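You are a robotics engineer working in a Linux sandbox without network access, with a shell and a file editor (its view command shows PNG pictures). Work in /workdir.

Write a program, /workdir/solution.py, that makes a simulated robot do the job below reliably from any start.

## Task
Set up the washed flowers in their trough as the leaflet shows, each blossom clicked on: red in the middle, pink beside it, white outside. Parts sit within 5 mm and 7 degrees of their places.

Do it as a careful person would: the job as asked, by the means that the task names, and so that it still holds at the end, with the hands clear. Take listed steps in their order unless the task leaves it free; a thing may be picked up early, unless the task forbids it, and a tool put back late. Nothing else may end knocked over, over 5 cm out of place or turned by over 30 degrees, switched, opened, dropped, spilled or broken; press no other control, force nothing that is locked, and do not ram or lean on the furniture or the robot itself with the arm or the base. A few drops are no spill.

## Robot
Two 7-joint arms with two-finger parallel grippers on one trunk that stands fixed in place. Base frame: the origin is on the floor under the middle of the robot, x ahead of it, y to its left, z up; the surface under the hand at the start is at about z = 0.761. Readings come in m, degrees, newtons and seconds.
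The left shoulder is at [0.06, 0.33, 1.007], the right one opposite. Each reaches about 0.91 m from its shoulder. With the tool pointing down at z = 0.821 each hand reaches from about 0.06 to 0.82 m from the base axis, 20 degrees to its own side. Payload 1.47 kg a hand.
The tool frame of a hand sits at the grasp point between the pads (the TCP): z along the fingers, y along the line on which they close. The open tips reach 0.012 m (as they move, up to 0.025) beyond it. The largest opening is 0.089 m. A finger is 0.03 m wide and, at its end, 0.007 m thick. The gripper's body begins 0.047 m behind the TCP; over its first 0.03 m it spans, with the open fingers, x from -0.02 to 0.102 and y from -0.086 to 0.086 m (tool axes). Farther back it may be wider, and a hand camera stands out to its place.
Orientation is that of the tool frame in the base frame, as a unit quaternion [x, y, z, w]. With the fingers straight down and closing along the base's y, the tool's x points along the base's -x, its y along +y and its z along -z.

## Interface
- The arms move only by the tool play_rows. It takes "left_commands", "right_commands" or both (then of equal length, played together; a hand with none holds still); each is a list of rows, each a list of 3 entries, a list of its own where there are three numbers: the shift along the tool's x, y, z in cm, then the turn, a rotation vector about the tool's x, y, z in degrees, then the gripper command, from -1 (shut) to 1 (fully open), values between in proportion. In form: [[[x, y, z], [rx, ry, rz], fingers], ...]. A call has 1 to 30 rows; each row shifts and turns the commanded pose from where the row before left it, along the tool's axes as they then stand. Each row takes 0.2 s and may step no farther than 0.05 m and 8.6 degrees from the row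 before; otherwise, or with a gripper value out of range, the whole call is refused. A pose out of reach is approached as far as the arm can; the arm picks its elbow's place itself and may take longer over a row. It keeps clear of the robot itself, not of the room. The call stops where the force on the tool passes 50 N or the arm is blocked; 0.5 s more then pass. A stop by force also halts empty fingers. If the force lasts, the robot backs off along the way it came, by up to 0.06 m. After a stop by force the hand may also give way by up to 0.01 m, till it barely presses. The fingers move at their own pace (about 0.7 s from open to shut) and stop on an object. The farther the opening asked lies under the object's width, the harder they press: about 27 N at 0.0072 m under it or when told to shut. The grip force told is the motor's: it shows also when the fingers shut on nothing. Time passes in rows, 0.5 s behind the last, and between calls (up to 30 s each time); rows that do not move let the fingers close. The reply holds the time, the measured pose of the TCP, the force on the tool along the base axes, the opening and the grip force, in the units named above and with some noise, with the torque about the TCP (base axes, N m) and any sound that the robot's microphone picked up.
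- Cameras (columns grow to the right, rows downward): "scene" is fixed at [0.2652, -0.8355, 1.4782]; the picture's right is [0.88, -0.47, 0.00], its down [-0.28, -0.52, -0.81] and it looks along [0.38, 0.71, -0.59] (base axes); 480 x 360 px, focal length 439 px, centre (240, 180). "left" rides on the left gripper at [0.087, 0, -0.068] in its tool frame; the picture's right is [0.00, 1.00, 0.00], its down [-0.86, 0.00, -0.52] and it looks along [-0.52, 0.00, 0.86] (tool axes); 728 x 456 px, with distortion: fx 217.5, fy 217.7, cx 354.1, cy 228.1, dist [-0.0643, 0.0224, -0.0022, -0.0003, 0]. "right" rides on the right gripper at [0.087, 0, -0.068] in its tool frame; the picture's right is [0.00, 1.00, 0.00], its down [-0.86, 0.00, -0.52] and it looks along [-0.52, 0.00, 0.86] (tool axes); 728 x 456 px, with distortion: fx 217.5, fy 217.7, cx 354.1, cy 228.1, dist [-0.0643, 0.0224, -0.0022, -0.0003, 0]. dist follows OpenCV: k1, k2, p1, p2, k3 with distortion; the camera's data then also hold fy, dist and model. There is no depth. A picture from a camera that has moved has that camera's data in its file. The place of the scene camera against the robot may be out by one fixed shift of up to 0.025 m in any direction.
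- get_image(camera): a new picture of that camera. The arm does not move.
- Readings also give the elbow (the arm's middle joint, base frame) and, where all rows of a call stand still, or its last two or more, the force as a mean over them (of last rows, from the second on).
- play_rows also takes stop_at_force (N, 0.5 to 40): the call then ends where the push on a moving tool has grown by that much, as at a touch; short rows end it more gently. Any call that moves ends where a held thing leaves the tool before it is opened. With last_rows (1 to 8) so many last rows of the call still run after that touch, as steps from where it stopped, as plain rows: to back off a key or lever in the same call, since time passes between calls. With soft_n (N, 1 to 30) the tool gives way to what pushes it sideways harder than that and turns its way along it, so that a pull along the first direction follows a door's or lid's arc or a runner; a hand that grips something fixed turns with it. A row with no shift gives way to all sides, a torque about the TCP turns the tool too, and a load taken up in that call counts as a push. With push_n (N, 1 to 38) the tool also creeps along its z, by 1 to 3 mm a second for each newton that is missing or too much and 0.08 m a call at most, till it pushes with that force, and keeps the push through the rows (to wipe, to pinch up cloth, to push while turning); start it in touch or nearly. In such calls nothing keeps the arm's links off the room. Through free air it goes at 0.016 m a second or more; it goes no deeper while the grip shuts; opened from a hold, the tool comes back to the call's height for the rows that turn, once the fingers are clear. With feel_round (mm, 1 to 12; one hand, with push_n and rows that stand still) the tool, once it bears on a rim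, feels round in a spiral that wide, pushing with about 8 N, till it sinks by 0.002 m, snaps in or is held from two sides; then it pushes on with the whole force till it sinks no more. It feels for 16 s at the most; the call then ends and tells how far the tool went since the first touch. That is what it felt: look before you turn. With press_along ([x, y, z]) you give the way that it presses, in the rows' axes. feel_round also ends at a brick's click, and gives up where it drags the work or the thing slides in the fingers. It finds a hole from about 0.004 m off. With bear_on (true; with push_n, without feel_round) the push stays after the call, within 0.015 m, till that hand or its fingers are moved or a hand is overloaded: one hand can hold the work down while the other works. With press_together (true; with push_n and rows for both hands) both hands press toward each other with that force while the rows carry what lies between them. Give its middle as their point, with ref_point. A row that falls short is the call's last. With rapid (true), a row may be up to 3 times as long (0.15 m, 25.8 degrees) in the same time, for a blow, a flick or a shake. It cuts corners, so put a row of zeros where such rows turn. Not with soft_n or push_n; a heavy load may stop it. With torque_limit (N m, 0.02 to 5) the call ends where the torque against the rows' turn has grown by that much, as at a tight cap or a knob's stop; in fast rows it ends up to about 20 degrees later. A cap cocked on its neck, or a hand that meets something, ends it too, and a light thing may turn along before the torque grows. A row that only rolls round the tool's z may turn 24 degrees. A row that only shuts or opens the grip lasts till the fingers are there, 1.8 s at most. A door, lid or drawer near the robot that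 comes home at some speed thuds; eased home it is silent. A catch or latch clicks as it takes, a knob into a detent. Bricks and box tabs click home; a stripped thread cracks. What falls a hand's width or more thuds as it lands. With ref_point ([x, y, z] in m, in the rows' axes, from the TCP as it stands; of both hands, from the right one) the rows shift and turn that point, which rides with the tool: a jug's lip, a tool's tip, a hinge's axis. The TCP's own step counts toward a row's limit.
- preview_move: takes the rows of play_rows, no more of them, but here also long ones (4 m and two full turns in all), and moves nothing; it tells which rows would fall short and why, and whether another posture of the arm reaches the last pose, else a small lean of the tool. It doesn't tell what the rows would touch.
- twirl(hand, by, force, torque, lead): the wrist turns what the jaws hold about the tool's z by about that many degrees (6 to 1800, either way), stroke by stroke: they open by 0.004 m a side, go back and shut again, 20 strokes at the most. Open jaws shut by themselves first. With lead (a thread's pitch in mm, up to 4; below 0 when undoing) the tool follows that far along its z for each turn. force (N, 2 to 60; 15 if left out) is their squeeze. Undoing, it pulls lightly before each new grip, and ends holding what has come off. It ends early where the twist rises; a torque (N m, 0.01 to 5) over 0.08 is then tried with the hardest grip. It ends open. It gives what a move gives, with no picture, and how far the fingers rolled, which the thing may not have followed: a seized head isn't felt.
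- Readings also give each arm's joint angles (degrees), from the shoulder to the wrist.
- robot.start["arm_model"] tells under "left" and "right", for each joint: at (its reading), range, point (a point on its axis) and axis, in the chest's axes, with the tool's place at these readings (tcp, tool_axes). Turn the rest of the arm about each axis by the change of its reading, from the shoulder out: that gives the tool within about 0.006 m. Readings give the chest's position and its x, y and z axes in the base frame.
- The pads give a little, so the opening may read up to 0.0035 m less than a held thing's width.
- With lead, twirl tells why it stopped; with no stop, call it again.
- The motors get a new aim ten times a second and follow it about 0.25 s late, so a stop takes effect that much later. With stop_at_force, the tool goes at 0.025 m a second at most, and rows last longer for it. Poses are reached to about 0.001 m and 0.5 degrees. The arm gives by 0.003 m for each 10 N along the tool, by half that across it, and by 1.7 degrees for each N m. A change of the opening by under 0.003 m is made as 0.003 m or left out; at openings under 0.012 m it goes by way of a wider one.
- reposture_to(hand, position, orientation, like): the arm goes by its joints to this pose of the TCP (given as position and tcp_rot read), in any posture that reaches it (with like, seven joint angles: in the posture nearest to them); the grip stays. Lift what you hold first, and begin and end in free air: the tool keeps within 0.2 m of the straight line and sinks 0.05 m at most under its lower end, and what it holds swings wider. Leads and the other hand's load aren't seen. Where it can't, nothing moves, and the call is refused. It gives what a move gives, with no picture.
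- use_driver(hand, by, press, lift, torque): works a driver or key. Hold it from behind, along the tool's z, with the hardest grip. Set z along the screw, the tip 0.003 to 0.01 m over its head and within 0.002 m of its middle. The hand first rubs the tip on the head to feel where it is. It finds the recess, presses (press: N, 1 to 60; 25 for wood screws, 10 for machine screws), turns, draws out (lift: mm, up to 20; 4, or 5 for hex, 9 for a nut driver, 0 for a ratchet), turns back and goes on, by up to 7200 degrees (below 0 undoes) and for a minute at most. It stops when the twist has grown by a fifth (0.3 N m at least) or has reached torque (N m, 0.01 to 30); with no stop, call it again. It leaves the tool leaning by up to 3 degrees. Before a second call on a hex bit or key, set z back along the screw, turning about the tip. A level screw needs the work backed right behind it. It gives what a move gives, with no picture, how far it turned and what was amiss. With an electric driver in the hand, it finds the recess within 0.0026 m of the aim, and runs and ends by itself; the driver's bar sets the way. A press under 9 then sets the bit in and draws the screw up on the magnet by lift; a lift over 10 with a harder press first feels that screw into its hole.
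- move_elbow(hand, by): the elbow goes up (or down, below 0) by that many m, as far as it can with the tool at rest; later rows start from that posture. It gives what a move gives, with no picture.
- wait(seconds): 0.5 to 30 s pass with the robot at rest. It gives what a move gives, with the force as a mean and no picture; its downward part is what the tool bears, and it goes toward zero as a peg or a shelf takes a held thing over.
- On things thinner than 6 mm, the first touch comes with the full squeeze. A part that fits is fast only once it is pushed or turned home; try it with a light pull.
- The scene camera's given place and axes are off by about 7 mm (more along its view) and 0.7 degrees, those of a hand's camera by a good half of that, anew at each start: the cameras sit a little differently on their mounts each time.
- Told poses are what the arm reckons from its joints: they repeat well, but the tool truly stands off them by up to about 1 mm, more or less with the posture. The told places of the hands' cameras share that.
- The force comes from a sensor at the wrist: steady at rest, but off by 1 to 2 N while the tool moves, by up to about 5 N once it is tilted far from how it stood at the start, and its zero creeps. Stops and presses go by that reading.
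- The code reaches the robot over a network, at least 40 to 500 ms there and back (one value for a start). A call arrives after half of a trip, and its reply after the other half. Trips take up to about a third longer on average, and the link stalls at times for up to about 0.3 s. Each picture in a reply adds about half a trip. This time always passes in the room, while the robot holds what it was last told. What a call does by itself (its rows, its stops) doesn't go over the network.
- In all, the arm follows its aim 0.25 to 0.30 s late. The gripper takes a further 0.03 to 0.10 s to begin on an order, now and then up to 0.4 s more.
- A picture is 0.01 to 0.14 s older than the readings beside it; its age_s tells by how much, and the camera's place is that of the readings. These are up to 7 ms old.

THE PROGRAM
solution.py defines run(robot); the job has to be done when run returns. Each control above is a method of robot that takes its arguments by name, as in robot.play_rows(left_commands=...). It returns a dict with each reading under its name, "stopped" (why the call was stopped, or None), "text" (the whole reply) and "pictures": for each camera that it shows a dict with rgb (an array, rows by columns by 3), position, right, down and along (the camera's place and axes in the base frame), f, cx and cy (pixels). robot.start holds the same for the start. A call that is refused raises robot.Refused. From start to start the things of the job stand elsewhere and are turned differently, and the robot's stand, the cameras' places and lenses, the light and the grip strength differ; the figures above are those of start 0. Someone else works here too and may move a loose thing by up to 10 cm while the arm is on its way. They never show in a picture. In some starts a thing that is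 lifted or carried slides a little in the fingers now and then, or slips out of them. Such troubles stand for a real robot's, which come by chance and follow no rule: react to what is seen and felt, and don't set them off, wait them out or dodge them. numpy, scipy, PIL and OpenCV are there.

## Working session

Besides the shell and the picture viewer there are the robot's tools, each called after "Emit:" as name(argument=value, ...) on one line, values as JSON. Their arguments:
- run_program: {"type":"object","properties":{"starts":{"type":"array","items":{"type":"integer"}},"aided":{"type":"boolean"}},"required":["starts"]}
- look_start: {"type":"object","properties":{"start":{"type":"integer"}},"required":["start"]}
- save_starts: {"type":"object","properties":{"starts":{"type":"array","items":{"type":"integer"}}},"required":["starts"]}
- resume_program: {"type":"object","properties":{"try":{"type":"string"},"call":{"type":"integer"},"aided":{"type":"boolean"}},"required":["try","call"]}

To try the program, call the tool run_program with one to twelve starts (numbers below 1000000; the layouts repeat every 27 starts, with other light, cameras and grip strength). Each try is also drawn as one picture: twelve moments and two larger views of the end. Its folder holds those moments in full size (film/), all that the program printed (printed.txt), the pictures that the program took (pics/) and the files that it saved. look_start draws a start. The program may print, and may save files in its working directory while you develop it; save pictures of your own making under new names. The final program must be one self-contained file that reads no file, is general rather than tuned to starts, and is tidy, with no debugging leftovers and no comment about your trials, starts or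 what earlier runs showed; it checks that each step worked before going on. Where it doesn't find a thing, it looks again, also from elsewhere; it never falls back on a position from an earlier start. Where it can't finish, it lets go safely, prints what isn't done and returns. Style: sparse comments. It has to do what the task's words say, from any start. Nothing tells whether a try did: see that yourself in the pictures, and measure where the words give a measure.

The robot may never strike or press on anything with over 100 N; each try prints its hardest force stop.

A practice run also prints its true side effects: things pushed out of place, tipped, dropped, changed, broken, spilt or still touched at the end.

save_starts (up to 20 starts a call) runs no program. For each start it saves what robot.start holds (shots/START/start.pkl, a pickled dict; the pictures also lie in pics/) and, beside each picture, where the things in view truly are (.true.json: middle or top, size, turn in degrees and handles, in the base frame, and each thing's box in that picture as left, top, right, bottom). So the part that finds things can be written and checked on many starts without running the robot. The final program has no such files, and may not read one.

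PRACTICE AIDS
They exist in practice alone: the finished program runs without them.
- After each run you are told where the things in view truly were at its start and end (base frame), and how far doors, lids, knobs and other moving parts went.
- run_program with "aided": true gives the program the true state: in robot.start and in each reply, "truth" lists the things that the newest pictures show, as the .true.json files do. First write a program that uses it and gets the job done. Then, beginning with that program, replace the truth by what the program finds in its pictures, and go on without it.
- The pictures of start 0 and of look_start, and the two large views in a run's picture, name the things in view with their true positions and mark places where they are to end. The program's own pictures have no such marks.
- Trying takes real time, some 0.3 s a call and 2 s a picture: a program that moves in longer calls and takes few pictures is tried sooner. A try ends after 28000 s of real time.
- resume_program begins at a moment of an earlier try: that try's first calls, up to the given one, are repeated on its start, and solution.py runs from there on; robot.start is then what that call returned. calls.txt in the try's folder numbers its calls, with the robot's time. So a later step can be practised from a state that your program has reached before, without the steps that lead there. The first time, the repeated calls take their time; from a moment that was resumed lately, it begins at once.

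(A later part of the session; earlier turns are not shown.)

```bash
cd /workdir && wc -l src/*.py dev_log.py && cat src/00* src/10_geometry.py src/20_arm.py
```

```text
  143 src/10_geometry.py
  274 src/20_arm.py
  231 src/30_view.py
   68 src/35_calib.py
  335 src/40_parts.py
  131 src/50_grips.py
  500 src/60_job.py
   62 dev_log.py
 1744 total
"""Builds the flower arrangement: holder into the trough, five stems, then five blossoms."""
from functools import cached_property, partial
from itertools import combinations, product

import cv2
import numpy as np
from scipy import ndimage
from scipy.optimize import least_squares
from scipy.spatial.transform import Rotation

MM = 0.001
X, Y, Z = np.eye(3)
DOWN = np.diag([-1.0, 1.0, -1.0])
norm = np.linalg.norm


class Setback(Exception):
    """A step did not work out; it may be tried again."""


# ---------------------------------------------------------------- geometry

def unit(v):
    v = np.asarray(v, float)
    return v / np.maximum(norm(v, axis=-1, keepdims=True), 1e-12)


def across(v, axis):
    return v - np.sum(v * axis, -1, keepdims=True) * axis


def angle(a, b):
    return np.degrees(np.arccos(np.clip(unit(a) @ unit(b), -1, 1)))


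def turn(axis, degrees):
    return Rotation.from_rotvec(np.radians(degrees) * axis).as_matrix()


def pose(rotation=np.eye(3), position=(0, 0, 0)):
    frame = np.eye(4)
    frame[:3, :3], frame[:3, 3] = rotation, position
    return frame


def flat_pose(x, y, z, yaw):
    return pose(turn(Z, yaw), (x, y, z))


def axis_pose(position, axis, towards=X):
    """A frame with its z along the axis and its x as near to `towards` as can be."""
    z = unit(axis)
    x = across(towards, z)
    x = unit(x if norm(x) > 0.05 else across(np.roll(towards, 1), z))
    return pose(np.column_stack([x, np.cross(z, x), z]), position)


def inverse(frame):
    return pose(frame[:3, :3].T, -frame[:3, :3].T @ frame[:3, 3])


def apply(frame, points):
    origin = frame[:3, 3] if frame.ndim == 2 else frame[..., None, :3, 3]
    return np.asarray(points, float) @ np.swapaxes(frame[..., :3, :3], -1, -2) + origin


def shifted(frame, by):
    return pose(frame[:3, :3], frame[:3, 3] + by)


def nudged(frame, steps):
    """Moves a frame along its own axes; a step is three millimetres and three degrees."""
    steps = np.asarray(steps, float)
    moves = np.tile(np.eye(4), (*steps.shape[:-1], 1, 1))
    moves[..., :3, :3] = Rotation.from_rotvec(steps[..., 3:], degrees=True).as_matrix()
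    moves[..., :3, 3] = steps[..., :3] * MM
    return frame @ moves


def raised(frame, by):
    return shifted(frame, by * frame[:3, 2])


def step_between(a, b):
    change = inverse(a) @ b
    return change[:3, 3], Rotation.from_matrix(change[:3, :3]).as_rotvec(degrees=True)


def balls_along(a, b, radius, count):
    return np.column_stack([np.linspace(a, b, count), np.full(count, radius)])


def moved_balls(frames, balls):
    centres = apply(frames, balls[:, :3])
    return np.concatenate([centres, np.broadcast_to(balls[:, 3:], (*centres.shape[:-1], 1))], -1)


def grown(balls, by):
    return balls + [0, 0, 0, by]


class Obstacles:
    """Boxes (frame, half sizes) and balls (x, y, z, radius)."""

    def __init__(self, boxes=(), balls=()):
        self.boxes = list(boxes)
        self.balls = np.vstack([np.zeros((0, 4)), *balls])

    def plus(self, *balls):
        return Obstacles(self.boxes, [self.balls, *balls])

    def gaps(self, balls):
        flat = balls.reshape(-1, 4)
        centres, gap = flat[:, :3], np.ones(len(flat))
        for frame, half in self.boxes:
            outside = np.abs(apply(inverse(frame), centres)) - half
            gap = np.minimum(gap, norm(np.maximum(outside, 0), axis=1) + np.minimum(outside.max(1), 0))
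        if len(self.balls):
            own = self.balls[:, :3]
            squares = (centres ** 2).sum(1)[:, None] + (own ** 2).sum(1) - 2 * centres @ own.T
            gap = np.minimum(gap, (np.sqrt(np.maximum(squares, 0)) - self.balls[:, 3]).min(1))
        return (gap - flat[:, 3]).reshape(balls.shape[:-1])

    def gap(self, balls):
        return self.gaps(balls).min(-1)

    def ranges(self, eye, rays):
        """How far each ray gets from the eye."""
        centres = self.balls[:, :3] - eye
        ahead = rays.astype(np.float32) @ centres.T.astype(np.float32)
        grazing = np.sqrt(np.abs((centres ** 2).sum(1) - self.balls[:, 3] ** 2))
        ranges = np.where(ahead > grazing, ahead, 9).min(-1, initial=9)
        for frame, half in self.boxes:
            start, way = apply(inverse(frame), eye), frame[:3, :3].T @ rays.reshape(-1, 3).T + 1e-12
            middle, spread = -start[:, None] / way, half[:, None] / np.abs(way)
            enter, leave = (middle - spread).max(0), (middle + spread).min(0)
            ranges = np.minimum(ranges, np.where((enter > 0) & (enter < leave), enter, 9).reshape(ranges.shape))
        return ranges

    def hide(self, eye, points):
        return self.ranges(eye, unit(points - eye)) < norm(points - eye, axis=-1) - 4 * MM


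# ---------------------------------------------------------------- arms

FULL_OPENING, SLIM_OPENING = 0.0888, 0.013
LENS = np.array([0.087, 0.0, -0.068])
SIGHT = unit([-0.26, 0, 0.97])


def tip_reach(opening):
    """How far the finger tips stand beyond the TCP; the fingers swing on 55 mm links."""
    return np.sqrt(0.055 ** 2 - (opening / 2 - 0.009) ** 2) - 0.030


def finger_balls(opening):
    half, tip, balls = opening / 2 / MM, tip_reach(opening) / MM, []
    for side in (-1, 1):
        balls += [(x, side * (half + 3.5), tip - back, 3.5) for x in np.linspace(-13, 13, 6) for back in (3, 8)]
        balls += [(x, side * (half + 6.5), tip - back, 6.5) for x in (-10, 0, 10) for back in (15, 25, 36)]
        balls += [(0, side * (half + out), tip - back, 11) for out, back in ((11, 52), (23, 66), (34, 76))]
    return np.array(balls) * MM


BODY_BALLS = MM * np.array(
    [(x, y, -55, 9) for x in (-14, 14) for y in (-42, -21, 0, 21, 42)]
    + [(0, y, -75, 27) for y in (-25, 0, 25)] + [(0, y, -110, 34) for y in (-16, 16)]
    + [(0, 0, z, 46) for z in (-150, -200, -250)] + [(-40, 0, z, 22) for z in (-88, -106)]
    + [(94, y, -79, 19) for y in (-8, 8)] + [(50, 0, -108, 10), (68, 0, -96, 10)], float)


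def hand_balls(opening):
    return np.vstack([finger_balls(opening), BODY_BALLS])


class Kinematics:
    def __init__(self, start, side):
        model = start["arm_model"][side]
        chest = pose(np.array(start["chest axes"]).T, start["chest position"])
        self.zero, self.range = np.array(model["at"]), np.array(model["range"])
        self.points = apply(chest, model["point"])
        self.axes = unit(np.array(model["axis"]) @ chest[:3, :3].T)
        self.tool = chest @ pose(np.array(model["tool_axes"]).T, model["tcp"])

    def forward(self, joints):
        """Tool frames, joint points and joint axes for rows of joint angles."""
        change = np.radians(np.atleast_2d(joints) - self.zero)
        frames = np.tile(np.eye(4), (len(change), 1, 1))
        points, axes = [], []
        for by, point, axis in zip(change.T, self.points, self.axes):
            points.append(frames[:, :3, :3] @ point + frames[:, :3, 3])
            axes.append(frames[:, :3, :3] @ axis)
            cross, by = np.cross(np.eye(3), axis), by[:, None, None]
            link = np.tile(np.eye(4), (len(change), 1, 1))
            link[:, :3, :3] += np.sin(by) * cross + (1 - np.cos(by)) * (cross @ cross)
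            link[:, :3, 3] = point - link[:, :3, :3] @ point
            frames = frames @ link
        return frames @ self.tool, np.stack(points, 1), np.stack(axes, 1)

    def solve(self, targets, seeds, rounds=30):
        """Joint angles for the targets, and each posture's strain (infinite where it fails)."""
        targets, joints = np.array(targets), np.array(seeds, float)
        for _ in range(rounds):
            frames, points, axes = self.forward(joints)
            twist = Rotation.from_matrix(targets[:, :3, :3] @ frames[:, :3, :3].transpose(0, 2, 1)).as_rotvec()
            error = np.hstack([4 * (targets[:, :3, 3] - frames[:, :3, 3]), twist])
            effect = np.concatenate([4 * np.cross(axes, frames[:, None, :3, 3] - points), axes], 2)
            square = effect.transpose(0, 2, 1) @ effect
            step = np.degrees(effect @ np.linalg.solve(square + 2e-3 * np.eye(6), error[..., None]))[..., 0]
            joints += step / np.maximum(1, np.abs(step).max(1, keepdims=True) / 25)
        middle = self.range.mean(1)
        joints = (joints - middle + 180) % 360 - 180 + middle
        room = np.minimum(joints - self.range[:, 0], self.range[:, 1] - joints).min(1)
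        agility = np.sqrt(np.maximum(np.linalg.eigvalsh(square)[:, 0], 0))
        elbow = points[:, 3, 2] - points[:, 0, 2]
        strain = (np.maximum(0, 25 - room) / 15 + np.maximum(0, 0.25 - agility) * 10
                  + np.maximum(0, 0.2 - elbow) * 6)
        return joints, np.where((norm(error, axis=1) < 2e-3) & (room > 5) & (agility > 0.06), strain, np.inf)

    def postures(self, targets):
        """Solves each target from several elbow and wrist postures; one row for each target."""
        targets = np.array(targets)
        way = targets[:, :3, 3] - 0.25 * targets[:, :3, 2] - self.points[0]
        heading = np.degrees(np.arctan2(way[:, 1], way[:, 0])) * np.sign(self.axes[0, 2])
        arms = [(0, 10, 0), (-50, 35, 50), (50, 30, -50), (60, -30, -60)]
        wrists = [(0, 60, 0), (0, 60, 170), (90, 50, 90), (-90, 50, -90)]
        seeds = np.tile(np.array([(*a, 105, *w) for a in arms for w in wrists], float), (len(targets), 1, 1))
        seeds[..., 0] += heading[:, None]
        joints, strain = self.solve(np.repeat(targets, seeds.shape[1], 0), seeds.reshape(-1, 7))
        strain = strain + np.abs(joints[:, 2]) / 150 + (joints[:, 5] < 0) * 0.5
        return joints.reshape(seeds.shape), strain.reshape(seeds.shape[:2])

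    def balls(self, joints, carried):
        """The arm and what its tool frame carries, for rows of joint angles."""
        frames, points, _ = self.forward(joints)
        links = np.concatenate([np.linspace(points[:, 1], points[:, 3], 4, axis=1),
                                np.linspace(points[:, 3], points[:, 5], 6, axis=1)[:, 1:]], 1)
        return np.concatenate([moved_balls(frames, carried), np.insert(links, 3, 0.07, axis=2)], 1)


class Arm:
    def __init__(self, robot, side, readings):
        self.robot, self.side, self.readings = robot, side, readings
        self.kinematics = Kinematics(robot.start, side)
        self.aim = self.frame
        self.opening = self.width
        self.lens_fix = np.eye(4)
        self.mounts = []
        self.tint = np.ones(3, np.float32)
        self.held = self.grasp = self.other = None
        self.claim = np.zeros((0, 4))
        self.heard = ""

    def reading(self, name):
        return np.array(self.readings[f"{self.side}_{name}"], float)

    @property
    def frame(self):
        return pose(Rotation.from_quat(self.reading("tcp_rot")).as_matrix(), self.reading("position"))

    @property
    def mount(self):
        """The camera's told place in the tool frame."""
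        middle = np.median(self.mounts, 0)
        return pose(Rotation.from_matrix(middle[:3, :3]).as_matrix(), middle[:3, 3])

    @property
    def joints(self):
        return self.reading("joint angles")

    @property
    def width(self):
        return float(self.reading("width"))

    def balls(self, joints=None, opening=None):
        carried = hand_balls(opening or self.width)
        if self.held:
            carried = np.vstack([carried, moved_balls(self.grasp, self.held.shape)])
        return self.kinematics.balls(self.joints if joints is None else joints, carried)

    def space(self):
        """What the other arm has to keep out of."""
        return grown(np.vstack([self.balls()[0], self.claim]), 0.01)

    def hold(self, part, frame):
        self.held, self.grasp = part, inverse(self.aim) @ frame

    @property
    def load(self):
        return self.aim @ self.grasp

    def check_hold(self):
        if self.held and self.width < self.held.widths[0]:
            name, self.held = self.held.name, None
            raise Setback(f"the {name} slipped out of the fingers")

    def look(self):
        view = View(self.robot.get_image(camera=self.side)["pictures"][self.side], self)
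        self.mounts.append(view.mount)
        return view

    def play(self, rows, **options):
        reply = self.robot.play_rows(**{f"{self.side}_commands": rows}, **options)
        self.note(reply, bool(reply["stopped"]) or "push_n" in options)
        return reply

    def note(self, reply, off_course):
        self.readings.update(reply)
        self.heard += str(reply.get("heard", ""))
        if off_course:
            self.aim = self.frame
        self.check_hold()

    def row(self, shift=(0, 0, 0), twist=(0, 0, 0)):
        fingers = float(np.clip(2 * self.opening / FULL_OPENING - 1, -1, 1))
        return [[100 * float(v) for v in shift], [float(v) for v in twist], fingers]

    def grip(self, opening):
        self.opening = opening
        return self.play([self.row()] * 2)

    def line(self, target, pace=0.02, **options):
        """Moves straight to the target, by `pace` metres a row."""
        shift, twist = step_between(self.aim, target)
        count = int(np.clip(np.ceil(max(norm(shift) / pace, norm(twist) / 5)), 1, 30))
        rows = [self.row(Rotation.from_rotvec(-twist * i / count, degrees=True).apply(shift / count), twist / count)
                for i in range(count)]
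        before, self.aim = self.aim, target
        try:
            return self.play(rows, **options)
        except self.robot.Refused as refusal:
            self.aim = before
            raise Setback(f"a move was refused ({refusal})")

    def carry(self, frame, pace, **options):
        """Moves the held part straight to the frame."""
        return self.line(frame @ inverse(self.grasp), pace, **options)

    def feel(self, direction, millimetres, force):
        """Presses along the direction, feeling round for a hole."""
        return self.play([self.row()] * 5, push_n=force, feel_round=millimetres,
                         press_along=(direction @ self.aim[:3, :3]).tolist())

    def reachable(self, targets, world, margin=0.012, opening=None):
        """The best clear posture for each target, and its cost."""
        joints, cost = self.kinematics.postures(targets)
        cost = cost + (np.abs(joints - self.joints) @ [1, 1, 1, 1, 1, 1, 0.4]) / 350
        valid = np.isfinite(cost)
        if valid.any():
            cost[valid] += np.where(world.gap(self.balls(joints[valid], opening)) > margin, 0, np.inf)
        best = cost.argmin(1)
        return joints[np.arange(len(best)), best], cost.min(1)

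    def route(self, goal, world):
        """Joint-space waypoints to the goal that keep clear of the world and of the other arm."""
        start, other = self.joints, Obstacles(balls=grown(self.other.balls(), 0.01))

        def gaps(joints):
            balls = self.balls(joints)
            return np.minimum(world.gaps(balls), other.gaps(balls))

        wanted = np.minimum(0.018, gaps([start, goal]).min(0) - 0.002)

        def clear(a, b):
            path = np.linspace(a, b, int(np.abs(b - a).max() / 3) + 3)
            return (gaps(path[len(path) // 8::4]) > wanted).all() and (gaps(path) > wanted).all()

        if clear(start, goal):
            return [goal]
        random = np.random.default_rng(0)
        for shares, spread in product(([0.5], [0.0, 1.0], [0.0, 0.5, 1.0]), (0.08, 0.16)):
            seeds = np.tile([start + share * (goal - start) for share in shares], (16, 1))
            targets = self.kinematics.forward(seeds)[0]
            detours = spread * random.uniform((-1.2, -0.8, 0), (0.3, 0.8, 1.4), (len(seeds), 3))
            targets[:, :3, 3] += detours
            vias = self.kinematics.solve(targets, seeds, 12)[0]
            vias = np.clip(vias, *(self.kinematics.range + [6, -6]).T).reshape(16, -1, 7)
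            for index in np.argsort(norm(detours.reshape(16, -1), axis=1)):
                path = [start, *vias[index], goal]
                if all(clear(a, b) for a, b in zip(path, path[1:])):
                    return path[1:]
        return None

    def swing(self, joints, target=None):
        """Goes by the joints, in pieces over which the tool's way is nearly straight."""
        frames = self.kinematics.forward(np.linspace(self.joints, joints, 9))[0]
        bulge = frames[:, :3, 3] - np.linspace(frames[0, :3, 3], frames[-1, :3, 3], 9)
        if norm(bulge, axis=1).max() > 0.1 or bulge[:, 2].min() < -0.03:
            self.swing((self.joints + joints) / 2)
            return self.swing(joints, target)
        target = frames[-1] if target is None else target
        try:
            reply = self.robot.reposture_to(hand=self.side, position=target[:3, 3].tolist(), like=joints.tolist(),
                                            orientation=Rotation.from_matrix(target[:3, :3]).as_quat().tolist())
        except self.robot.Refused as refusal:
            raise Setback(f"a move was refused ({refusal})")
        self.aim = target
        self.note(reply, reply["stopped"])
        if reply["stopped"]:
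            raise Setback(f"a move was stopped ({reply['stopped']})")

    def travel(self, target, joints, world):
        """Goes to the target in the given posture; False if there is no clear way."""
        path = self.route(joints, world)
        if path:
            for via in path[:-1]:
                self.swing(via)
            self.swing(joints, target)
        return bool(path)


def viewpoint(target, distance, heading, lean):
    """A tool frame that shows the target above the fingers; `lean` tips the tool forward."""
    rotation = turn(Z, heading) @ DOWN @ turn(Y, -lean)
    return pose(rotation, target - rotation @ (LENS + distance * SIGHT))

cat: 'src/00*': No such file or directory
```

```bash
cd /workdir && cat src/60_job.py
```

```text
# ---------------------------------------------------------------- the job

def block(x, y, z):
    low, high = MM * np.transpose([x, y, z])
    return pose(position=(low + high) / 2), (high - low) / 2


SURFACE = 0.761
TROUGH_FLOOR = 6 * MM
STEM_SLIDE = 20 * MM  # a stem that is let go this far above its seat slides home by itself
FURNITURE = [
    block((-205, 700), (-700, 590), (-90, -8)), block((-185, 65), (-380, 380), (-8, 0)),  # table, board
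    block((22.5, 27), (-92, 92), (0, 45)), block((-27, -22.5), (-92, 92), (0, 45)),  # trough
    block((-27, 27), (88, 92), (0, 45)), block((-27, 27), (-92, -88), (0, 45)),
    block((27, 34), (-65, 65), (0, 8)), block((-34, -27), (-65, 65), (0, 8)),  # its cleats
    block((-18, 18), (92, 99), (0, 8)), block((-18, 18), (-99, -92), (0, 8)),
    *[(pose(position=centre), half) for centre, half in RACKS],
    *[(pose(position=peg), np.array([3, 3, 5]) * MM) for peg in PEGS],
    block((82, 88), (-122, 153), (-8, 17)), block((82, 420), (147, 153), (-8, 17)),  # tray
    block((82, 420), (-122, -116), (-8, 17)), block((82, 420), (-122, 153), (-8, -4)),
    block((160, 295), (-20, 120), (-8, 22)), block((330, 430), (-100, 0), (-8, 265)),  # cloth, bottle
    (pose(turn(Y, 20), (0.225, -0.36, 0.11)), np.array([0.085, 0.225, 0.15])),  # leaflet
    block((-400, 700), (605, 900), (-700, 1200))]  # wardrobe
DOME = np.array([turn(Z, heading) @ turn(Y, -rise) @ X for rise in range(8, 89, 10)
                 for heading in np.arange(0, 360, 12 / np.cos(np.radians(rise)))])
# Each is a spot on the bench, the camera's distance, and the tool's heading and lean.
SIGHTS = {"left": [((0, 0, 0.045), 0.2, 5, -8), ((-0.05, 0, 0.02), 0.26, 5, 30), ((-0.12, 0.2, 0), 0.29, 10, -10),
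                   ((0.02, 0.2, 0), 0.29, 10, -10), ((-0.05, 0.33, 0), 0.29, 30, 0), ((-0.05, 0.3, 0), 0.29, -100, -5),
                   ((-0.05, 0.1, 0), 0.29, -80, 5)],
          "right": [((0, 0, 0.045), 0.2, -5, -8), ((-0.06, -0.28, 0.02), 0.28, -15, -10),
                    ((-0.08, -0.27, 0.02), 0.26, -70, 45), ((-0.06, -0.27, 0.02), 0.26, -20, 47),
                    ((-0.06, -0.25, 0.02), 0.26, 35, 47), ((-0.07, -0.25, 0.02), 0.27, 85, 47),
                    ((-0.05, -0.1, 0.02), 0.26, 80, 5)]}
PLACES = ["middle", "inner left", "inner right", "outer left", "outer right"]
COLOURS = ["red", "pink", "pink", "white", "white"]
TRIES = 7


class Job:
    def __init__(self, robot):
        readings = dict(robot.start)
        self.arms = self.left, self.right = Arm(robot, "left", readings), Arm(robot, "right", readings)
        self.left.other, self.right.other = self.right, self.left
        self.bench = self.holder = self.origin = None
        self.loose, self.planted, self.crowned, self.decoys = [], {}, {}, []
        self.random = np.random.default_rng(0)
        self.setbacks = 0

    def world(self, *without):
        if self.bench is None:
            return Obstacles([block((250, 1400), (-1000, 1000), (0, 900)), block((700, 1400), (-1000, 1000), (0, 1050))])
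        parts = [self.holder, *self.loose, *self.planted.values(), *self.crowned.values()]
        return Obstacles([(self.bench @ frame, half) for frame, half in FURNITURE],
                         [part.balls for part in parts if part and part not in without])

    def whim(self, *shape):
        """Noise that makes a repeated attempt differ from the one that failed."""
        return self.random.uniform(-1, 1, shape) * min(self.setbacks, 2) / 2

    # ------------------------------------------------------------ moving and looking

    def go(self, arm, targets, costs=None):
        """Goes to the handiest of the targets, by default the earliest; False if none can be had."""
        world = self.world()
        joints, strain = arm.reachable(targets, world.plus(arm.other.space()))
        costs = strain + (0.15 * np.arange(len(targets)) if costs is None else costs)
        return any(arm.travel(targets[i], joints[i], world) for i in np.argsort(costs)[:5] if np.isfinite(costs[i]))

    def park(self, arm):
        side = 1 if arm is self.left else -1
        return self.go(arm, [pose(turn(Z, side * heading) @ DOWN, (0.42, side * 0.4, z))
                             for z in (1.04, 1.12) for heading in (50, 130, -70)])

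    def approach(self, arm, reach):
        ends = [reach.joints, arm.kinematics.solve([reach.tool], [reach.joints], 10)[0][0]]
        crowded = Obstacles(balls=arm.other.balls()).gap(arm.balls(ends)).min() < 0.04
        if crowded or not arm.travel(reach.hover, reach.joints, self.world()):
            if not (self.park(arm.other) and arm.travel(reach.hover, reach.joints, self.world())):
                raise Setback(f"the {arm.side} arm has no clear way")
        deepest = shifted(reach.tool, -STEM_SLIDE * Z)
        arm.claim = np.vstack([*arm.balls(ends), *moved_balls(np.array([deepest, raised(deepest, -0.05)]), BODY_BALLS)])

    def hiders(self, arm, *subjects):
        return self.world(*subjects).plus(moved_balls(arm.other.frame, hand_balls(arm.other.width)))

    def look(self, arm, *subjects):
        view = arm.look()
        view.hiders = self.hiders(arm, *subjects)
        return view

    def overlook(self, arm, spot, distance, heading, lean):
        heading += np.degrees(np.arctan2(self.bench[1, 0], self.bench[0, 0])) + 15 * self.whim()
        spot = apply(self.bench, spot + self.whim(3) * [0.05, 0.05, 0])
        targets = [viewpoint(spot, far * distance, heading + swerve, lean + more)
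                   for far, more in ((1, 0), (1, 12), (1.3, 0), (1, 25), (1.3, 20), (1.7, 12)) for swerve in (0, 15, -15)]
        return [arm.look()] if self.go(arm, targets) else []

    def peer(self, arm, spots, axis, rises, earlier, subject):
        """Looks at the spots from close by, from a side about the axis that the earlier views have not had."""
        hiders, target, distance = self.hiders(arm, subject), spots.mean(0), 0.17
        hiders.balls = grown(hiders.balls, 4 * MM)
        rise = np.degrees(np.arcsin(DOME @ axis))
        costs = np.abs(rise - np.clip(rise, *rises)) / 10 + 2 * np.abs(DOME[:, 2] - 0.8) + self.whim(len(DOME))
        costs += [8 * hiders.hide(target + distance * way, spots).mean() for way in DOME]
        for view in earlier:
            costs += 3 * np.maximum(0, np.abs(unit(across(DOME, axis)) @ unit(across(view.position - target, axis))) - 0.45)
        world, eye = self.world().plus(arm.other.space()), inverse(axis_pose(LENS, SIGHT))
        for batch in np.split(np.argsort(costs)[:72], 6):
            options = [(costs[i] + 3 * (far - 1), axis_pose(target + far * distance * DOME[i], -DOME[i])
                        @ pose(turn(Z, roll)) @ eye) for i in batch for far in (1, 1.2, 1.45) for roll in range(0, 360, 40)]
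            prices, tools = map(np.array, zip(*options))
            order = np.argsort(prices)
            clear = order[world.gap(moved_balls(tools[order], hand_balls(arm.width))) > 0.014][:100]
            if len(clear) and self.go(arm, tools[clear], prices[clear]):
                return self.look(arm, subject)
        raise Setback(f"the {arm.side} camera has no clear view")

    def inspect(self, arm, part, views=()):
        """Measures a part from two sides; False if it is not there."""
        views = list(views)
        while True:
            if len(views) > 1:
                fit = part.refit(views)
                if pinned_down(fit):
                    part.frame = fit.frame
                    return True
                if len(views) > 3 or len(views) > 2 and not fit.views:
                    return False
            views.append(self.peer(arm, apply(part.frame, part.marks), part.frame[:3, 2], part.rises, views, part))

    # ------------------------------------------------------------ surveying

    def tour(self, arm, with_fingers=False):
        self.park(arm.other)
        arm.grip(SLIM_OPENING)
        views = self.overlook(arm, *SIGHTS[arm.side][0])
        if with_fingers:
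            for opening in (FULL_OPENING, 0.02):
                arm.grip(opening)
                views.append(arm.look())
            arm.grip(SLIM_OPENING)
        return views + [view for sight in SIGHTS[arm.side][1:] for view in self.overlook(arm, *sight)]

    def get_bearings(self):
        self.bench = None
        self.park(self.right)
        spot = np.array([0.58, 0.12, SURFACE]) + self.whim(3) * [0.08, 0.15, 0]
        self.go(self.left, [viewpoint(spot, 0.39, heading, lean) for lean in (5, 20) for heading in (5, 20)])
        self.bench = find_bench(self.left.look(), SURFACE)
        if self.bench is None:
            raise Setback("the trough was not found")
        tours = {arm: self.tour(arm, with_fingers=True) for arm in self.arms}
        for arm, views in tours.items():
            calibrate(arm, views)
            balance(arm, views, self.bench)
        views = [view for views in tours.values() for view in views if view.opening < 0.015]
        fit = Fit(self.bench, trough_outline, [view for view in views if norm(view.position - self.bench[:3, 3]) < 0.37],
                  "light", [6, 6, 8, 0, 0, 2])
        if not pinned_down(fit):
            raise Setback("the trough was not seen clearly")
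        self.bench = fit.frame
        self.take_stock(views)

    def survey(self):
        self.take_stock(self.tour(self.left) + self.tour(self.right))

    def take_stock(self, views):
        """Finds the parts that are still loose."""
        self.loose = []
        for view in views:
            view.hiders = self.world()
        if not self.holder:
            self.spot_holder(views)
            for view in views:
                view.hiders = self.world()
        rooms = {view: view.room(0.5) for view in views}
        for (view, room), part in product(rooms.items(), [*self.planted.values(), *self.crowned.values()]):
            view.blot(room, grown(part.balls, 2 * MM))
        floor = plan_grid(self.bench, (-0.3, 0.3), (-0.56, 0.58), 0, 4 * MM)
        if len(self.planted) < 5:
            cloud = cloud_of("stem_like", rooms, floor, np.r_[-4:50:5, 55:170:12] * MM)
            for stem in find_stems(rooms, cloud, 5 - len(self.planted)):
                slots = [slot for slot in range(5) if self.holder and self.stands_in(stem, slot)]
                self.planted.update({slot: Stem(stem) for slot in slots})
                self.loose += [] if slots else [Stem(stem)]
        self.spot_blossoms(rooms, floor)

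    def spot_holder(self, views):
        seated = Holder(self.holder_seat).refit(views)
        guess = find_holder(views, self.bench)
        if pinned_down(seated) and seated.support > 0.5 and self.is_seated(seated.frame):
            self.holder = Holder(seated.frame)
        elif guess is not None:
            self.loose.append(Holder(Holder(guess).refit(views).frame))

    def spot_blossoms(self, rooms, floor):
        def doubt(entry):
            return sum(0.4 for decoy in self.decoys if norm(decoy - along(entry[1], 20)) < 0.025) - entry[0]

        wanted, found = [colour for slot, colour in enumerate(COLOURS) if slot not in self.crowned], []
        for score, frame in sorted(find_blossoms(rooms, floor, self.world()), key=doubt):
            colour = petal_colour(frame, rooms)
            apart = all(norm(along(frame, 20) - along(other.frame, 20)) > 0.032 for other in found)
            if score > 0.75 and apart and colour in wanted:
                wanted.remove(colour)
                found.append(Blossom(frame, colour))
        self.loose += found

    # ------------------------------------------------------------ planning

    def plan_to(self, goal, part, styles, arms):
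        world, best = self.world(part), Plan()
        for arm in sorted(arms, key=lambda arm: norm(part.frame[:3, 3] - arm.kinematics.points[0])):
            for cost, variants in sorted(styles, key=lambda style: style[0]):
                cost += 1 + self.whim()
                if cost + 1 < best.cost:
                    pick = best_reach(arm, part, part.frame, variants, world)
                    if cost + pick.cost < best.cost:
                        put = best_reach(arm, part, goal, [(0, pick.grip)], world, part.lead)
                        best = cheapest([best, Plan(cost + pick.cost + put.cost, part, arm, pick, put)])
        return best

    def free_places(self, part):
        """For each way that the part can rest, the roomiest place in front of the trough."""
        things = self.world(part)
        things.boxes = things.boxes[2:]
        spots = np.array(list(product((-0.135, -0.11, -0.085), np.arange(-0.3, 0.31, 0.03))))
        places = []
        for rank, rest in enumerate(part.rests):
            frames = np.array([self.bench @ flat_pose(x, y, 0, 0) @ rest for x, y in spots])
            room = things.gap(moved_balls(frames, part.shape))
            costs = 0.3 * rank + 3 * np.abs(frames[:, 1, 3]) - 100 * np.minimum(room, 0.04) + self.whim(len(spots))
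            if room[costs.argmin()] > 5 * MM:
                places.append((costs.min(), frames[costs.argmin()]))
        return [frame for _, frame in sorted(places, key=lambda place: place[0])]

    def plan_aside(self, part, arms):
        for place in self.free_places(part):
            plan = self.plan_to(place, part, part.rough_styles, arms)
            if plan.part:
                plan.aside = True
                return plan
        return Plan()

    def choose(self, parts, goal):
        """A plan for one of the parts, or for moving aside a part that is awkward or in the way."""
        covers = {part: [other for other in self.loose if isinstance(other, Stem) and other is not part
                         and part.lies_under(other)] for part in parts}
        free = [part for part in parts if not covers[part]]
        covered = [part for part in parts if covers[part]]
        on_top = [other for other in self.loose if other not in parts and any(other in c for c in covers.values())]
        beside = [other for other in self.loose if other not in parts
                  and Obstacles(balls=[part.balls for part in parts]).gap(other.balls) < 0.03]
        for fitting, moving in ((free, free + on_top), (covered, covered + beside)):
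            plan = cheapest(self.plan_to(goal, part, part.styles, self.arms) for part in fitting)
            if not plan.part:
                plan = cheapest(self.plan_aside(part, self.arms) for part in moving)
            if plan.part:
                return plan
        raise Setback(f"the {parts[0].name} cannot be gripped")

    # ------------------------------------------------------------ handling

    def fetch(self, name, goal):
        """Picks up a loose part of that name and holds it over the goal; gives the arm."""
        for _ in range(4):
            if not any(part.name == name for part in self.loose):
                self.survey()
            parts = [part for part in self.loose if part.name == name]
            if not parts:
                raise Setback(f"no {name} was found")
            plan = self.choose(parts, goal)
            part, arm = plan.part, plan.arm
            if Obstacles(balls=arm.other.balls()).gap(part.balls) < 0.15:
                self.park(arm.other)
            arm.grip(min(part.opening, 0.03))
            if not self.inspect(arm, part):
                self.decoys.append(along(part.frame, 20))
                raise Setback(f"the {part.name} is not where it was seen")
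            plan = self.plan_aside(part, [arm]) if plan.aside else self.plan_to(goal, part, part.styles, [arm])
            if plan.part:
                self.take(arm, part, plan.pick)
                self.approach(arm, plan.put)
                if not plan.aside:
                    return arm
                self.set_down(arm, plan.put)
        raise Setback(f"the {name} could not be picked up")

    def take(self, arm, part, pick):
        arm.grip(part.opening)
        self.approach(arm, pick)
        if not part.shown_in(self.look(arm, part)):
            raise Setback(f"the {part.name} is no longer under the hand")
        arm.line(pick.tool, 4 * MM, stop_at_force=7)
        if norm(arm.frame[:3, 3] - pick.tool[:3, 3]) < 5 * MM:
            arm.grip(0)
        if not part.widths[0] < arm.width < part.widths[1]:
            arm.grip(part.opening)
            arm.line(pick.hover, 0.01)
            raise Setback(f"the fingers did not get hold of the {part.name}")
        self.loose.remove(part)
        arm.hold(part, part.frame)
        self.origin = Reach(0, arm.aim, shifted(arm.aim, 0.07 * Z), pick.joints)
        arm.line(self.origin.hover, 0.01)

    def let_go(self, arm):
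        part, arm.held.frame = arm.held, arm.load
        arm.held = None
        arm.grip(part.opening)
        arm.line(raised(arm.aim, -0.05), 0.01)
        arm.claim = np.zeros((0, 4))
        return part

    def set_down(self, arm, put):
        arm.line(shifted(put.tool, -2 * MM * Z), 3 * MM, stop_at_force=4)
        self.loose.append(self.let_go(arm))

    def recover(self):
        """Puts down whatever is held and lifts the hands clear."""
        for arm in self.arms:
            arm.claim = np.zeros((0, 4))
            for _ in range(2):
                try:
                    self.clear_hand(arm)
                    break
                except Setback as setback:
                    print(f"While clearing the {arm.side} hand, {setback}.")

    def clear_hand(self, arm):
        arm.check_hold()
        if arm.held:
            part, variants = arm.held, [(0, inverse(arm.grasp))]
            puts = (best_reach(arm, part, place, variants, self.world(), part.lead) for place in self.free_places(part))
            put = next((put for put in puts if np.isfinite(put.cost)), self.origin)
            self.approach(arm, put)
            self.set_down(arm, put)
        elif arm.opening == 0:
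            arm.grip(0.02)
            arm.line(raised(arm.aim, -0.05), 0.01)

    # ------------------------------------------------------------ fitting

    def align(self, arm, base, goal, measure, spots, rises, gap):
        """Lines the held part up `gap` over its seat, both as the cameras see them; gives that seat.

        `measure(held frame, base frame, views)` fits the held part and the thing that takes it."""
        subject, base = (base, base.frame) if isinstance(base, Part) else (None, base)
        seat, views, fits = inverse(base) @ goal, [self.look(arm, subject)], ()
        while not (fits and pinned_down(*fits)):
            if len(views) > 4:
                raise Setback(f"the {arm.held.name} and its seat were not seen clearly")
            views.append(self.peer(arm.other, spots, goal[:3, 2], rises, views[isinstance(arm.held, Blossom):], subject))
            arm.check_hold()
            fits = measure(arm.load, base, views)
        for again in (True, True, False):
            arm.hold(arm.held, fits[0].frame)
            base = fits[1].frame
            shift, twist = step_between(arm.load, raised(base @ seat, gap))
            if norm(twist) > 25:
                raise Setback(f"the {arm.held.name} has turned in the fingers")
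            arm.carry(raised(base @ seat, max(gap, gap - shift[2])), 4 * MM)
            arm.carry(raised(base @ seat, gap), 4 * MM)
            if not again or norm(shift) < 1.5 * MM:
                break
            fits = measure(arm.load, base, [self.look(arm, subject), self.look(arm.other, subject)])
            if not set(fits[0].views) & set(fits[1].views):
                break
        return base @ seat

    def lower(self, arm, seat, height):
        """Lowers the held part toward its seat until it touches; gives its height over the seat."""
        arm.carry(raised(seat, height), 1.4 * MM, stop_at_force=4)
        return step_between(seat, arm.load)[0][2]

    @property
    def holder_seat(self):
        return raised(self.bench, TROUGH_FLOOR)

    def is_seated(self, holder):
        return norm(holder[:3, 3] - self.holder_seat[:3, 3]) < 5 * MM and angle(holder[:3, 2], Z) < 3

    def stem_seat(self, slot):
        return self.holder.frame @ raised(axis_pose(MOUTHS[slot], TUBE_AXES[slot]), -BORE_DEPTH)

    def stands_in(self, stem, slot):
        return norm(along(stem, 40, 160) - along(self.stem_seat(slot), 40, 160), axis=1).max() < 0.01

    def seat_holder(self):
        def measure(holder, bench, views):
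            fit = Fit(holder, holder_outline, views, "dark", [4, 4, 4, 4, 4, 4], 0.06)
            hiders = Obstacles(balls=[moved_balls(fit.frame, HOLDER_BALLS)])
            return fit, Fit(bench, trough_outline, views, "light", [1.5, 1.5, 1.5, 0, 0, 0.5], 0.045, hiders)

        arm = self.fetch("holder", self.holder_seat)
        goal = raised(arm.load, -Holder.lead)
        spots = apply(goal, border(0.045 * Z, TROUGH, 0)[::12])
        for _ in range(3):
            seat = self.align(arm, self.bench, goal, measure, spots, (30, 50), 0.046)
            if self.lower(arm, seat, -3 * MM) < 6 * MM or self.lower(arm, seat, -3 * MM) < 6 * MM:
                break
            arm.carry(raised(seat, 0.052), 5 * MM)
        else:
            raise Setback("the holder does not go into the trough")
        holder = self.let_go(arm)
        holder.frame = self.holder_seat
        self.loose.append(holder)
        if not (self.inspect(arm, holder, [self.look(a, holder) for a in self.arms]) and self.is_seated(holder.frame)):
            raise Setback("the holder does not sit in the trough")
        self.holder = self.loose.pop()

    def plant(self, slot):
        def measure(stem, holder, views):
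            return (Fit(stem, partial(foot_outline, top=45), views, "green", [4, 4, 6, 5, 5, 0], 0.035),
                    Fit(holder, holder_outline, views, "dark", [1.5, 1.5, 1.5, 0.4, 0.4, 0.6], 0.06))

        arm = self.fetch("stem", raised(self.stem_seat(slot), STEM_SLIDE))
        goal = raised(arm.load, -Stem.lead - STEM_SLIDE)
        for _ in range(3):
            seat = self.align(arm, self.holder, goal, measure, along(goal, *range(34, 80, 6)), (10, 30), 0.047)
            height = self.lower(arm, seat, STEM_SLIDE)
            if height > 0.028:
                arm.feel(-seat[:3, 2], 3, 8)
                height = self.lower(arm, seat, STEM_SLIDE)
            if height < 0.028:
                break
            arm.carry(raised(seat, 0.055), 5 * MM)
        else:
            raise Setback("the stem does not go into its tube")
        self.lower(arm, seat, next((h for h in np.arange(0, height, 2 * MM) if self.world().gap(moved_balls(
            raised(seat, h) @ inverse(arm.grasp), hand_balls(Stem.opening))) > 2 * MM), height))
        stem = self.let_go(arm)
        stem.frame = self.stem_seat(slot)
        self.loose.append(stem)
        if not (self.inspect(arm, stem, [self.look(a, stem) for a in self.arms]) and self.stands_in(stem.frame, slot)):
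            raise Setback("the stem does not stand in its tube")
        self.planted[slot] = self.loose.pop()

    def crown(self, slot):
        def measure(blossom, stem, views):
            return (Fit(blossom, socket_outline, views, "green", [4, 4, 4, 6, 6, 0], 0.01),
                    Fit(stem, pin_outline, views, "green", [2.5, 2.5, 2, 0, 0, 0]))

        stem = self.planted[slot]
        arm = self.fetch(f"{COLOURS[slot]} blossom", raised(stem.frame, STEM_LENGTH - PIN_LENGTH))
        goal, arm.heard = raised(arm.load, -Blossom.lead), ""
        for _ in range(3):
            seat = self.align(arm, stem, goal, measure, along(goal, -6, 2, 10, 18, 26, 34), (-15, 12), 0.016)
            on_pin = self.lower(arm, seat, -3 * MM) < 6 * MM
            for force in (20, 35):
                if "snap" not in arm.heard and (on_pin or force == 20):
                    arm.feel(-seat[:3, 2], 1 if on_pin else 4, force)
                    on_pin = step_between(seat, arm.load)[0][2] < 6 * MM
            if "snap" in arm.heard:
                break
            arm.carry(raised(seat, 0.024), 4 * MM)
        else:
            raise Setback("the blossom does not click on")
        arm.carry(raised(seat, step_between(seat, arm.load)[0][2]), 2 * MM)
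        self.crowned[slot] = self.let_go(arm)

    # ------------------------------------------------------------ the whole

    def steps_left(self):
        steps = [("holder in the trough", self.seat_holder)] * (not self.holder)
        steps += [(f"{PLACES[slot]} stem", partial(self.plant, slot)) for slot in range(5) if slot not in self.planted]
        return steps + [(f"{PLACES[slot]} {COLOURS[slot]} blossom", partial(self.crown, slot))
                        for slot in range(5) if slot not in self.crowned]

    def work(self):
        oriented = False
        while self.steps_left() and self.setbacks < TRIES:
            try:
                if not oriented:
                    self.get_bearings()
                    oriented = True
                elif self.setbacks:
                    self.survey()
                name, step = self.steps_left()[0]
                step()
                print(f"Done: {name}.")
                self.setbacks = 0
            except Setback as setback:
                print(f"Setback: {setback}.")
                self.setbacks += 1
                self.recover()

    def withdraw(self):
        for arm in self.arms * 2:
            try:
                self.park(arm)
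            except Setback as setback:
                print(f"While withdrawing, {setback}.")


def run(robot):
    job = Job(robot)
    job.work()
    job.withdraw()
    left = [name for name, _ in job.steps_left()]
    print(f"Not done: {', '.join(left)}." if left else "The flowers are set up.")
```

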